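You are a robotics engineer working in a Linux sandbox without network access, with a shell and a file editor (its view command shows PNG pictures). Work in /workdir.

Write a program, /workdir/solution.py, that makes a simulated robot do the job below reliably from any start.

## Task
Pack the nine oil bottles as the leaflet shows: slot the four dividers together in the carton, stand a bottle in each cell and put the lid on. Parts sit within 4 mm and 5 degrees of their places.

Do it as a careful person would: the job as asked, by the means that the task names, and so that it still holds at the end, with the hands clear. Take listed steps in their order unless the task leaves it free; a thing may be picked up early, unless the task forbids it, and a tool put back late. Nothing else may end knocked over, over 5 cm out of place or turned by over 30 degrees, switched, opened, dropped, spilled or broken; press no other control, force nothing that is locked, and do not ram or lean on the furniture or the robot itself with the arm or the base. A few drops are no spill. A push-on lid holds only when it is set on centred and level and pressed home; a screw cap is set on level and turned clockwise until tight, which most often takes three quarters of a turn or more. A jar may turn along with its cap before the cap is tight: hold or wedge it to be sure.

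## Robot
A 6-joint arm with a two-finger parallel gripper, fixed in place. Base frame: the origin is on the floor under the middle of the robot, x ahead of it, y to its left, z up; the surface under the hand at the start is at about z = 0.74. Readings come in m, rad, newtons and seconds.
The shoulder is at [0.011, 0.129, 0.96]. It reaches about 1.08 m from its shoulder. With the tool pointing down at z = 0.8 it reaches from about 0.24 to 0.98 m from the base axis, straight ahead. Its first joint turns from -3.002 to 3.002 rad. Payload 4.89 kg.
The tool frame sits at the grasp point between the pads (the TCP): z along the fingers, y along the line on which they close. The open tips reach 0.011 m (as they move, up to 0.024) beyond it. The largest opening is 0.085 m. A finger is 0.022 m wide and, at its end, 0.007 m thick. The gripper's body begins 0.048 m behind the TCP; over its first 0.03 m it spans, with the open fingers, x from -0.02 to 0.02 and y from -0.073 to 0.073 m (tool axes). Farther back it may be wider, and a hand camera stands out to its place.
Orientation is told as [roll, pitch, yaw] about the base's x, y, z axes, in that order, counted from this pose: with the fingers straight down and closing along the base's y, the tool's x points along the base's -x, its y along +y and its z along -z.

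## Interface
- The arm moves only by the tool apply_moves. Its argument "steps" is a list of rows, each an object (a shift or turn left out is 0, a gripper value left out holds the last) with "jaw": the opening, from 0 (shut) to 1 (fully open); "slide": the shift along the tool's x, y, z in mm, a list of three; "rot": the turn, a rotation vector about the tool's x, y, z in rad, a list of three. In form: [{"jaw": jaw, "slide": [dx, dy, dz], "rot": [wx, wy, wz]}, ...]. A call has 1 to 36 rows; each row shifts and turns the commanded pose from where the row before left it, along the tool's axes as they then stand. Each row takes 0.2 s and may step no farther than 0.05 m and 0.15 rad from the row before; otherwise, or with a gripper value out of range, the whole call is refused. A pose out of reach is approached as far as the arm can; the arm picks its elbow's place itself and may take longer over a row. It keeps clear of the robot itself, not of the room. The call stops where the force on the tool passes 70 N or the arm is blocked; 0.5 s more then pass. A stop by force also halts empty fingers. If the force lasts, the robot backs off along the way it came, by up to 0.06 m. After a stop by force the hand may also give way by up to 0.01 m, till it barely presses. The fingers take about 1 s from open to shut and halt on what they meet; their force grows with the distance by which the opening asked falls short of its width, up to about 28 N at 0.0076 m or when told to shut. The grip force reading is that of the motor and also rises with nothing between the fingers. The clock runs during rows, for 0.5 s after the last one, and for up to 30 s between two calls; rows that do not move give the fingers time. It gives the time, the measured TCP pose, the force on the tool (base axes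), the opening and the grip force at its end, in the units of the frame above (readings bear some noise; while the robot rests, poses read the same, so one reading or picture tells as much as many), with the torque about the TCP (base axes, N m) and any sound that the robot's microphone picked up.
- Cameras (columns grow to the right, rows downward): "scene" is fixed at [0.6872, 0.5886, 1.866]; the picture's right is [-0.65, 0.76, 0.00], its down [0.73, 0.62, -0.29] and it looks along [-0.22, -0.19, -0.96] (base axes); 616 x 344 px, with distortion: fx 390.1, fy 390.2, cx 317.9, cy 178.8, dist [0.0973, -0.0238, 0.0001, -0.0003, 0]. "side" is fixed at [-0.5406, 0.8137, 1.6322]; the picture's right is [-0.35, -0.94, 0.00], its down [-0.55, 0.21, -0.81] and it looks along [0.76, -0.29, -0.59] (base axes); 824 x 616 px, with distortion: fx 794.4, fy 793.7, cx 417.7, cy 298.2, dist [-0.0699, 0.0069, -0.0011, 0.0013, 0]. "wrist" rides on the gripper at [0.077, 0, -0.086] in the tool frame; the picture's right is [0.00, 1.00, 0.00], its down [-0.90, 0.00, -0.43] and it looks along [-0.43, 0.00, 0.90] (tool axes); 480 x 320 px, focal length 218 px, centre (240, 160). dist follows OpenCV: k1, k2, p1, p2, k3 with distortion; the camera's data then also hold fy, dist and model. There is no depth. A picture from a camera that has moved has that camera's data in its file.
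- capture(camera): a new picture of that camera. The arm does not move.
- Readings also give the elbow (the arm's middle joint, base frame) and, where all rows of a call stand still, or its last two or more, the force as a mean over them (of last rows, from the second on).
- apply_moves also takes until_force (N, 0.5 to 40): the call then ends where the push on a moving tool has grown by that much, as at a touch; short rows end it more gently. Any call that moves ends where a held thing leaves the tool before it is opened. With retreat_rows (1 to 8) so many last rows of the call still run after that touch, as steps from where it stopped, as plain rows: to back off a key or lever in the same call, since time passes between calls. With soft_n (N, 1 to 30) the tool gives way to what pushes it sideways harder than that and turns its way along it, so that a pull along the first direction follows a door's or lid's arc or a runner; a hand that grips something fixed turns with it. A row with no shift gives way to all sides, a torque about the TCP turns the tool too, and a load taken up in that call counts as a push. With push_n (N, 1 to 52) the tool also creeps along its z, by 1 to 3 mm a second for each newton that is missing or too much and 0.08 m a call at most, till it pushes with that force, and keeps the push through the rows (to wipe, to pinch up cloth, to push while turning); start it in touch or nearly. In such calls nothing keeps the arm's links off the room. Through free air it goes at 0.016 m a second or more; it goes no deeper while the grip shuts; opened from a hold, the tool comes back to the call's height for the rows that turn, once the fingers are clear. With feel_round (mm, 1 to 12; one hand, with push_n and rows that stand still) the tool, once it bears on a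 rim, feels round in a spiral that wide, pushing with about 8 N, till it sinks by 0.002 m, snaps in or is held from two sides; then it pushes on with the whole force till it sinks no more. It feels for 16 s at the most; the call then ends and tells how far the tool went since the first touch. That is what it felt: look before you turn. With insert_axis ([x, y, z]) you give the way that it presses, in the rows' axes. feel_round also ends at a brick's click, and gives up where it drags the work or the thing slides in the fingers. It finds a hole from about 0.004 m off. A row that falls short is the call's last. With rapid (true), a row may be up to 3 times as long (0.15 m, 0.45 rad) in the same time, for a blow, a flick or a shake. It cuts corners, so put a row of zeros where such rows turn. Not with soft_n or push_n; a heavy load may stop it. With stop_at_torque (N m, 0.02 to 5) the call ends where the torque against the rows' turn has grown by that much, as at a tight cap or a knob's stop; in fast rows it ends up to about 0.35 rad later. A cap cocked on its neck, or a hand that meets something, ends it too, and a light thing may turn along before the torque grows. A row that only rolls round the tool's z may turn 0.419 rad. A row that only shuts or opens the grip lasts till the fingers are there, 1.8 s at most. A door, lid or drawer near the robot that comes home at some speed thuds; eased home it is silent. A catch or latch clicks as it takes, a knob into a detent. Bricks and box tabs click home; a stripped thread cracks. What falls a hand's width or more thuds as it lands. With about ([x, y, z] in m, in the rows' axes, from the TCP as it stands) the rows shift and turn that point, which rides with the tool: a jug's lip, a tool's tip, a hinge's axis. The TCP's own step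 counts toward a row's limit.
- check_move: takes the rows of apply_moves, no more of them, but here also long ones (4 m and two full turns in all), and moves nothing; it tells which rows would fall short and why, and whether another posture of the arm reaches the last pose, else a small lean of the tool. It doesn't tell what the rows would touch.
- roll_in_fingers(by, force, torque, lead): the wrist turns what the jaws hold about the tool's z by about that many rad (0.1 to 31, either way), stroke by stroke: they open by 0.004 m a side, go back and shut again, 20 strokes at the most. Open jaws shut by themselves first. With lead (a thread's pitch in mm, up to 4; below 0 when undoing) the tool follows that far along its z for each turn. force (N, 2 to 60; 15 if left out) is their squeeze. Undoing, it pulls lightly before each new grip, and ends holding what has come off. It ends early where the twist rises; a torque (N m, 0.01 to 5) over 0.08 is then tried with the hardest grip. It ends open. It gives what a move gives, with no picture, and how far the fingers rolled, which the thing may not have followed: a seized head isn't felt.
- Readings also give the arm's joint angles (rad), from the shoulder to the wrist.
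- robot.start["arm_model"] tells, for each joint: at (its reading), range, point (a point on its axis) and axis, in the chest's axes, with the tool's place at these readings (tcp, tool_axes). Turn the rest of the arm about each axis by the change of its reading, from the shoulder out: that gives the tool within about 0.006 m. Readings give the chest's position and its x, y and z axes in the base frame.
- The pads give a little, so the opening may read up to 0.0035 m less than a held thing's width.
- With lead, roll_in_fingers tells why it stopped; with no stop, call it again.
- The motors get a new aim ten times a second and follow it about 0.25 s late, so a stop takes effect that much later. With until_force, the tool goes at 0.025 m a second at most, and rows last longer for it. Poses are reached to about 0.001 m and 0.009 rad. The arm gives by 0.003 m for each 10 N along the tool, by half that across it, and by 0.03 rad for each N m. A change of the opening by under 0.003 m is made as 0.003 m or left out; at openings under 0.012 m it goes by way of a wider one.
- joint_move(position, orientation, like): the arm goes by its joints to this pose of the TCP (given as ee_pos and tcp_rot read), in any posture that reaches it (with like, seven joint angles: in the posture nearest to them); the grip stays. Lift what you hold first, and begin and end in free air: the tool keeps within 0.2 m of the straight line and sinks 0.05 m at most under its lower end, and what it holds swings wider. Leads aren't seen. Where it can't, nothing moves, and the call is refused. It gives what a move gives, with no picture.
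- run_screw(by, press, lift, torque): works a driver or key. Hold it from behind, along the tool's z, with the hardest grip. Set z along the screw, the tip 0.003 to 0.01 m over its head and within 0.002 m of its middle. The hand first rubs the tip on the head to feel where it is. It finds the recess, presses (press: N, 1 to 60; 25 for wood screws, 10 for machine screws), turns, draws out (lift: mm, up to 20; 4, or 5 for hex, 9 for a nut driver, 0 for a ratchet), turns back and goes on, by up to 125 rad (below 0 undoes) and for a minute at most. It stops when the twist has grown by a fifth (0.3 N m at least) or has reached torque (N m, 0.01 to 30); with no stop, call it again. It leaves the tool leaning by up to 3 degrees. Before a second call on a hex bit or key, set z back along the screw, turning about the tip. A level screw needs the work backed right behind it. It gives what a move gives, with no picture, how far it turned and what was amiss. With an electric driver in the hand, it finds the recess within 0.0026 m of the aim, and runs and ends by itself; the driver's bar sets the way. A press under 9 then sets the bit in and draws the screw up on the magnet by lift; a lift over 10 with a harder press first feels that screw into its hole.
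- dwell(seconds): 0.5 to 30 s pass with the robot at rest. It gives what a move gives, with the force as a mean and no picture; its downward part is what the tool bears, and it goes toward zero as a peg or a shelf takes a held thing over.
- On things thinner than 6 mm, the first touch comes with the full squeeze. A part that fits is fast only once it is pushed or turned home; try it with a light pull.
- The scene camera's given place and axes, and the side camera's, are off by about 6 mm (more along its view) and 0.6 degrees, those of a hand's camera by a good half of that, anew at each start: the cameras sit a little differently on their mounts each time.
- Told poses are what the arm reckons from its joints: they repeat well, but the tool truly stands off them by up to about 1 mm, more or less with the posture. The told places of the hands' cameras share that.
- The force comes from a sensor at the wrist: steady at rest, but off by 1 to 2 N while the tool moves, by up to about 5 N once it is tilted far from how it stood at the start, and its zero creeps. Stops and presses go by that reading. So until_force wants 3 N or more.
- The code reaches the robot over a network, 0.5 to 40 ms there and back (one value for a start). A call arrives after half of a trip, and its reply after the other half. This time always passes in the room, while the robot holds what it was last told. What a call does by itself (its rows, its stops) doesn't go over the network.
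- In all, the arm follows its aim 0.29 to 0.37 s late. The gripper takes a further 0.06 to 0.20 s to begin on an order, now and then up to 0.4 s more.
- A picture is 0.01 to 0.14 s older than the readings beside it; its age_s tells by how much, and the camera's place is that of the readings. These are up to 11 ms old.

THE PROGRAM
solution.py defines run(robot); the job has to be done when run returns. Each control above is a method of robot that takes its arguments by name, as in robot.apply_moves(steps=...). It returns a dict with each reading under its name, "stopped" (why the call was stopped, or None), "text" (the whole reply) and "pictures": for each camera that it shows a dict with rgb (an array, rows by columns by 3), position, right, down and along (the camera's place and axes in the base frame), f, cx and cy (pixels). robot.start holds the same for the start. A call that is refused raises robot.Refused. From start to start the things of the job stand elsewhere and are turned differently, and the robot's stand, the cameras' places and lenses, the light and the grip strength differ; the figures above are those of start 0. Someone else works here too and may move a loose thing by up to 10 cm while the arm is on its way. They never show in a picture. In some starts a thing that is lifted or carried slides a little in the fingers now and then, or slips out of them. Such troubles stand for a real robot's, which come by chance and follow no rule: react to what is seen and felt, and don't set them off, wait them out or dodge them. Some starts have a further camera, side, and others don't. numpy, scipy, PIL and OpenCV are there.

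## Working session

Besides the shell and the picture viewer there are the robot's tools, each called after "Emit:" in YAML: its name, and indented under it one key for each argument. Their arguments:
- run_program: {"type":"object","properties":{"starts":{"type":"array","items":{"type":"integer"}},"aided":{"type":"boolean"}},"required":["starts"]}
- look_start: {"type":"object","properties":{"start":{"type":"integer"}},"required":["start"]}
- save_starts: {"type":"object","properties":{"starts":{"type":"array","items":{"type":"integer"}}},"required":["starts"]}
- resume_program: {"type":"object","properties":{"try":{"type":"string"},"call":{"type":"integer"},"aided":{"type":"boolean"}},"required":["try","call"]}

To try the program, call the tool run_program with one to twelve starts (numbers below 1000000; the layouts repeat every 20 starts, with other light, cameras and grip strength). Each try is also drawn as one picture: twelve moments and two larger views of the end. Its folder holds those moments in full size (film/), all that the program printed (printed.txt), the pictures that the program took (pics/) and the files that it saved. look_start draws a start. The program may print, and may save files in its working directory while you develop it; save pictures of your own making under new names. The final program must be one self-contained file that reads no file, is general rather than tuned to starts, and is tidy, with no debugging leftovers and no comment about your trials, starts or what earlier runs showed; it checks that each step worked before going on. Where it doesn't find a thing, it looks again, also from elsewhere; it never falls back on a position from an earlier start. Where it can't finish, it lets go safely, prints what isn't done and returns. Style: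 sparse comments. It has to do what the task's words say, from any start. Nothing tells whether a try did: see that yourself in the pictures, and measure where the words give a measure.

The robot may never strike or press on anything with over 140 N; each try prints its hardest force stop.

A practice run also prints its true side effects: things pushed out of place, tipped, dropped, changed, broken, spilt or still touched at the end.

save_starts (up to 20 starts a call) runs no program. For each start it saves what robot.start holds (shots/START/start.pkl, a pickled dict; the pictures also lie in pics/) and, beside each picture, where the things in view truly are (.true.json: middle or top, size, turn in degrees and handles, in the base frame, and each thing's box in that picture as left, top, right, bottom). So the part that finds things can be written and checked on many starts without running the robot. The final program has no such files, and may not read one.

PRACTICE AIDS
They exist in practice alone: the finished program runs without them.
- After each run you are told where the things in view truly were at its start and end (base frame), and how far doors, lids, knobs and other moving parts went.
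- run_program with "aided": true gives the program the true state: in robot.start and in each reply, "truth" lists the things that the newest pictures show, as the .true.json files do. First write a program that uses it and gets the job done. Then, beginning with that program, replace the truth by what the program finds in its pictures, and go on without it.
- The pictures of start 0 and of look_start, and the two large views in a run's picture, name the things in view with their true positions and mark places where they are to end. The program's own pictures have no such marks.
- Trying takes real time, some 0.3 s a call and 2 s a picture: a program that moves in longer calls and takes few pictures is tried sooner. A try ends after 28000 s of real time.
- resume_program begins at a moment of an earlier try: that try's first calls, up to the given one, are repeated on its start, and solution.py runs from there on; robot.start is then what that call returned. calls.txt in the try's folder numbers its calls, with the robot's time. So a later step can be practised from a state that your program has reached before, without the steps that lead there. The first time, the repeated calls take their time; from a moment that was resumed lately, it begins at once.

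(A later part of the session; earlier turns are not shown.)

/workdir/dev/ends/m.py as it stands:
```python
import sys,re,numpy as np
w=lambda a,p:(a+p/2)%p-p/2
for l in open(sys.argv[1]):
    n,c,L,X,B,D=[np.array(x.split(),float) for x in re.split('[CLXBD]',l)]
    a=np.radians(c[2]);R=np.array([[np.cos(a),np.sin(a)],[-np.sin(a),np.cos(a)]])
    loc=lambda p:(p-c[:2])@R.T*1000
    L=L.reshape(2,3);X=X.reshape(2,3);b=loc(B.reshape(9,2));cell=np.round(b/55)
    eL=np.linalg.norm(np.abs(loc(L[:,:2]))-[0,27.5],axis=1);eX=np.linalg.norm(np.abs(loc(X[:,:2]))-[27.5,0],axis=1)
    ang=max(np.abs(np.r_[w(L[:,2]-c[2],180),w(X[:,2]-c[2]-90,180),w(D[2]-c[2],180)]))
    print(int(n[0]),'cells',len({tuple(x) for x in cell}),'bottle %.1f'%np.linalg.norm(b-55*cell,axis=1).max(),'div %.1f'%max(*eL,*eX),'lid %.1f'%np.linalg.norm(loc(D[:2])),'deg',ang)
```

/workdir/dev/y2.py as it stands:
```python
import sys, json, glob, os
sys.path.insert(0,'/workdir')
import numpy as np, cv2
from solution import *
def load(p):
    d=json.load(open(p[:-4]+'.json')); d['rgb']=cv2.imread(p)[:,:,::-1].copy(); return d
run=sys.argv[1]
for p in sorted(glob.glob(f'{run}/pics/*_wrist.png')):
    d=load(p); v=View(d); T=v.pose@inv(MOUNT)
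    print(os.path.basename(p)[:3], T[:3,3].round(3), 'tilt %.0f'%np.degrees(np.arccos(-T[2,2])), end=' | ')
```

```bash
cd /workdir && cat > dev/ends/038.txt <<'EOF'
424 C .764 .329 -45 L .745 .31 135 .784 .349 135 X .745 .349 -135 .784 .31 -135 B .765 .252 .804 .366 .726 .367 .687 .328 .765 .406 .726 .291 .804 .29 .842 .329 .766 .329 D .766 .328 135
425 C .592 .344 -108 L .566 .352 72 .619 .335 72 X .601 .37 162 .584 .317 162 B .575 .29 .609 .396 .557 .414 .629 .274 .663 .379 .523 .307 .645 .327 .539 .361 .592 .344 D .592 .342 -108
426 C .725 .298 -145 L .71 .32 35 .742 .275 -145 X .748 .313 125 .704 .282 126 B .713 .221 .649 .31 .74 .375 .693 .343 .725 .299 .68 .266 .757 .253 .802 .284 .771 .33 D .726 .298 35
427 C .651 .342 140 L .634 .322 140 .669 .364 140 X .631 .36 -130 .672 .325 -130 B .616 .3 .659 .265 .574 .334 .687 .385 .652 .343 .729 .35 .61 .379 .693 .309 .645 .421 D .651 .344 -40
428 C .698 .341 -42 L .679 .321 -42 .716 .362 138 X .678 .36 -132 .718 .323 -132 B .775 .345 .657 .378 .698 .34 .621 .336 .702 .264 .661 .301 .734 .381 .693 .419 .739 .305 D .698 .34 -42
429 C .657 .403 -76 L .631 .396 104 .684 .409 104 X .65 .429 -166 .664 .376 -166 B .617 .337 .643 .455 .67 .349 .697 .469 .591 .443 .724 .363 .605 .388 .711 .417 .656 .402 D .656 .403 104
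430 C .645 .41 69 L .62 .42 69 .671 .4 69 X .656 .436 158 .636 .384 159 B .716 .441 .697 .391 .625 .36 .614 .482 .574 .379 .666 .461 .677 .339 .644 .409 .594 .43 D .645 .411 68
431 C .62 .542 -140 L .604 .563 40 .638 .521 -140 X .642 .559 129 .6 .524 130 B .698 .534 .662 .577 .544 .548 .628 .618 .622 .542 .585 .583 .656 .499 .613 .463 .579 .506 D .62 .542 -140
439 C .802 .503 -70 L .776 .494 109 .827 .512 -71 X .793 .528 -161 .81 .477 20 B .821 .452 .732 .536 .835 .573 .871 .47 .75 .485 .853 .522 .769 .433 .803 .503 .784 .554 D .801 .501 -70
443 C .769 .549 143 L .752 .528 -37 .785 .571 143 X .747 .566 -128 .79 .533 -127 B .813 .516 .781 .472 .735 .505 .77 .548 .725 .583 .692 .54 .846 .559 .804 .593 .758 .626 D .768 .549 143
452 C .724 .601 -125 L .702 .617 -125 .747 .586 55 X .74 .624 -35 .709 .578 145 B .68 .633 .756 .646 .769 .57 .711 .679 .738 .526 .647 .588 .693 .557 .725 .601 .801 .614 D .724 .6 56
458 C .712 .538 -46 L .692 .52 134 .732 .558 134 X .693 .559 -137 .731 .52 -136 B .751 .499 .673 .502 .635 .541 .716 .615 .713 .539 .676 .578 .711 .461 .752 .575 .791 .537 D .713 .538 -47
EOF
python dev/ends/m.py dev/ends/038.txt; for s in 425 452; do echo "== $s"; python dev/y2.py runs/038_start$s | sed 's/ tilt / t/g' | tr '|' '\n' | tail -n +30 | tr '\n' '|'; echo; done; cmp solution.py runs/038_start425/solution.py && echo same
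```

```text
424 cells 9 bottle 2.2 div 0.8 lid 2.2 deg 0.0
425 cells 9 bottle 1.8 div 1.0 lid 2.0 deg 0.0
426 cells 9 bottle 1.6 div 1.5 lid 1.0 deg 1.0
427 cells 9 bottle 2.4 div 1.3 lid 2.0 deg 0.0
428 cells 9 bottle 1.2 div 0.7 lid 1.0 deg 0.0
429 cells 9 bottle 2.2 div 0.8 lid 1.0 deg 0.0
430 cells 9 bottle 1.4 div 1.2 lid 1.0 deg 1.0
431 cells 9 bottle 2.0 div 1.7 lid 0.0 deg 1.0
439 cells 9 bottle 1.5 div 1.4 lid 2.2 deg 1.0
443 cells 9 bottle 1.9 div 1.1 lid 1.0 deg 1.0
452 cells 9 bottle 1.7 div 0.9 lid 1.0 deg 1.0
458 cells 9 bottle 2.8 div 1.8 lid 1.0 deg 1.0
== 425
 197 [0.567 0.257 0.909] t10 | 203 [0.585 0.318 0.89 ] t10 | 227 [0.62  0.591 0.924] t0 | 231 [0.618 0.591 0.844] t0 | 237 [0.618 0.591 0.969] t0 | 240 [0.662 0.378 0.972] t0 | 251 [0.662 0.378 0.93 ] t0 | 254 [0.73  0.458 0.924] t0 | 258 [0.73  0.458 0.846] t0 | 263 [0.73  0.458 0.97 ] t0 | 266 [0.646 0.326 0.975] t0 | 277 [0.645 0.326 0.93 ] t0 | 280 [0.538 0.652 0.926] t0 | 285 [0.538 0.652 0.846] t0 | 294 [0.554 0.305 0.997] t14 | 297 [0.48  0.571 0.925] t0 | 302 [0.481 0.572 0.845] t0 | 307 [0.481 0.572 0.97 ] t0 | 310 [0.628 0.274 0.974] t0 | 321 [0.629 0.274 0.929] t0 | 324 [0.346 0.605 0.926] t0 | 328 [0.346 0.605 0.845] t0 | 333 [0.346 0.605 0.97 ] t0 | 338 [0.609 0.395 0.973] t0 | 348 [0.61  0.396 0.929] t0 | 353 [0.238 0.609 0.923] t0 | 357 [0.238 0.609 0.843] t0 | 362 [0.238 0.609 0.968] t0 | 365 [0.594 0.344 0.97 ] t0 | 376 [0.593 0.344 0.927] t0 | 379 [0.432 0.486 0.924] t0 | 383 [0.432 0.487 0.845] t0 | 388 [0.431 0.487 0.97 ] t0 | 391 [0.576 0.291 0.974] t0 | 402 [0.576 0.291 0.929] t0 | 405 [0.378 0.396 0.924] t0 | 409 [0.379 0.396 0.844] t0 | 414 [0.379 0.396 0.97 ] t0 | 419 [0.557 0.412 0.974] t0 | 429 [0.557 0.413 0.928] t0 | 434 [0.553 0.773 0.921] t15 | 438 [0.561 0.792 0.843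] t15 | 443 [0.561 0.791 0.969] t15 | 446 [0.538 0.36  0.972] t15 | 456 [0.519 0.348 0.924] t15 | 460 [0.517 0.603 1.097] t14 | 463 [0.683 0.176 1.097] t14 | 466 [0.893 0.239 1.097] t14 | 469 [0.601 0.627 1.096] t14 | 472 [0.322 0.593 1.096] t14 | 475 [0.474 0.388 1.097] t14 | 478 [0.473 0.833 1.08 ] t26 | 481 [0.794 0.57  1.081] t26 | 485 [0.952 0.258 1.081] t26 | 488 [0.512 0.208 1.097] t15 | 491 [0.285 0.443 1.097] t14 | 494 [0.683 0.177 1.097] t15 | 497 [0.893 0.24  1.096] t14 | 500 [0.6   0.627 1.097] t14 | 505 [0.621 0.655 0.847] t15 | 509 [0.601 0.655 0.768] t15 | 514 [0.6   0.655 0.868] t15 | 525 [0.257 0.581 1.097] t14 | 529 [0.239 0.608 0.925] t0 | 533 [0.239 0.608 0.845] t0 | 538 [0.238 0.608 0.97 ] t0 | 541 [0.524 0.307 0.974] t0 | 551 [0.523 0.308 0.929] t0 | 554 [0.555 0.307 0.997] t14 | 557 [0.953 0.249 0.916] t20 | 562 [0.966 0.273 0.839] t20 | 566 [0.953 0.249 0.914] t20 | 569 [0.919 0.248 1.097] t15 | 572 [0.87  0.299 0.916] t15 | 576 [0.879 0.318 0.838] t15 | 581 [0.878 0.318 0.963] t15 | 584 [0.592 0.342 0.969] t15 | 594 [0.555 0.306 1.017] t14 | 
== 452
 209 [0.791 0.253 0.892] t10 | 214 [0.676 0.526 0.909] t10 | 219 [0.71  0.579 0.889] t10 | 243 [0.583 0.78  0.92 ] t20 | 248 [0.593 0.803 0.844] t20 | 253 [0.593 0.803 0.969] t20 | 256 [0.801 0.613 0.975] t20 | 267 [0.781 0.592 0.925] t20 | 270 [0.322 0.871 0.925] t10 | 274 [0.325 0.886 0.845] t10 | 280 [0.325 0.886 0.97 ] t10 | 283 [0.769 0.569 0.974] t10 | 293 [0.759 0.558 0.928] t10 | 297 [0.384 0.803 0.925] t0 | 301 [0.384 0.802 0.845] t0 | 306 [0.384 0.802 0.969] t0 | 309 [0.739 0.525 0.972] t0 | 320 [0.738 0.525 0.928] t0 | 323 [0.534 0.577 0.919] t20 | 327 [0.546 0.6   0.844] t20 | 332 [0.547 0.6   0.969] t20 | 337 [0.754 0.646 0.974] t20 | 347 [0.727 0.641 0.923] t20 | 352 [0.293 0.714 0.926]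 t5 | 356 [0.293 0.721 0.845] t5 | 361 [0.293 0.721 0.97 ] t5 | 364 [0.725 0.6   0.975] t5 | 375 [0.726 0.594 0.93 ] t5 | 378 [0.682 0.426 0.925] t0 | 382 [0.682 0.426 0.844] t0 | 387 [0.682 0.426 0.97 ] t0 | 390 [0.694 0.556 0.974] t0 | 401 [0.693 0.557 0.928] t0 | 404 [0.369 0.636 0.922] t15 | 408 [0.375 0.656 0.844] t15 | 413 [0.374 0.656 0.969] t15 | 418 [0.709 0.678 0.975] t15 | 428 [0.69  0.674 0.928] t15 | 433 [0.467 0.573 0.924] t5 | 437 [0.469 0.58  0.844] t5 | 442 [0.469 0.58  0.969] t5 | 449 [0.694 0.558 0.998] t14 | 452 [0.603 0.323 0.924] t5 | 456 [0.609 0.328 0.845] t5 | 461 [0.609 0.329 0.969] t5 | 465 [0.681 0.633 0.973] t5 | 475 [0.682 0.626 0.928] t5 | 478 [0.448 0.531 1.098] t14 | 481 [0.647 0.274 1.098] t14 | 484 [0.844 0.372 1.098] t14 | 487 [0.492 0.706 1.097] t14 | 490 [0.222 0.627 1.097] t14 | 494 [0.406 0.45  1.097] t14 | 497 [0.333 0.889 1.081] t26 | 500 [0.693 0.683 1.081] t26 | 503 [0.9   0.4   1.081] t26 | 506 [0.473 0.279 1.097] t15 | 509 [0.211 0.474 1.097] t14 | 512 [0.647 0.276 1.097] t14 | 515 [0.529 0.695 0.838] t30 | 520 [0.55  0.66  0.768] t30 | 525 [0.55  0.66  0.868] t30 | 535 [0.416 0.638 1.097] t14 | 538 [0.375 0.66  0.926] t0 | 542 [0.376 0.66  0.844] t0 | 548 [0.375 0.659 0.97 ] t0 | 551 [0.65  0.589 0.973] t0 | 561 [0.649 0.589 0.928] t0 | 564 [0.694 0.559 0.998] t14 | 568 [0.882 0.387 0.916] t15 | 573 [0.859 0.348 1.098] t14 | 576 [0.894 0.367 0.917] t15 | 580 [0.898 0.387 0.838] t15 | 585 [0.899 0.387 0.964] t15 | 588 [0.724 0.6   0.968] t15 | 598 [0.693 0.559 1.017] t15 | 
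same
```

View /workdir/runs/038_start425/film.png

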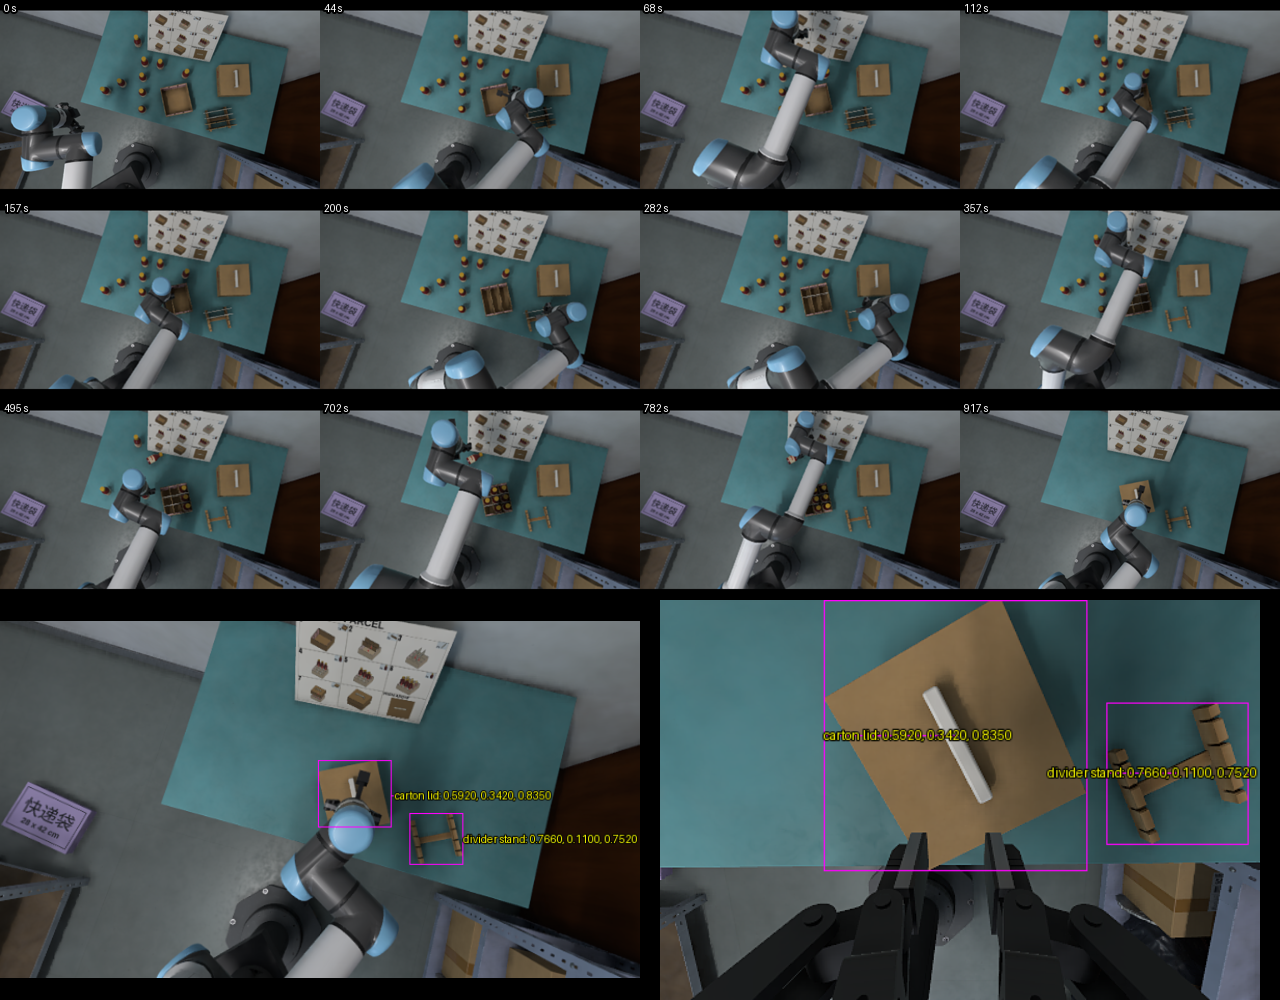

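View /workdir/runs/038_start452/film.png

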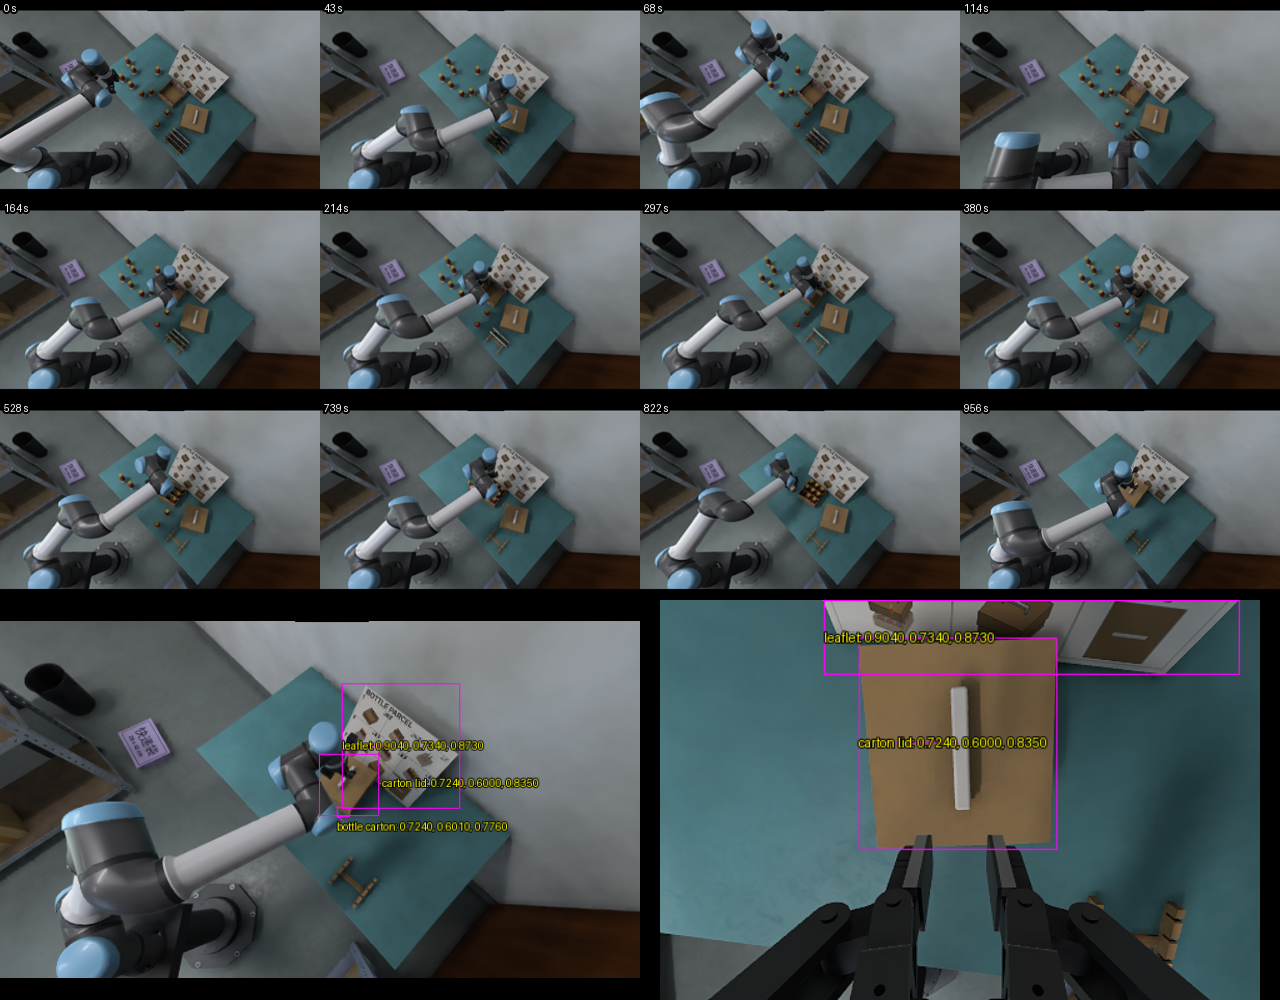

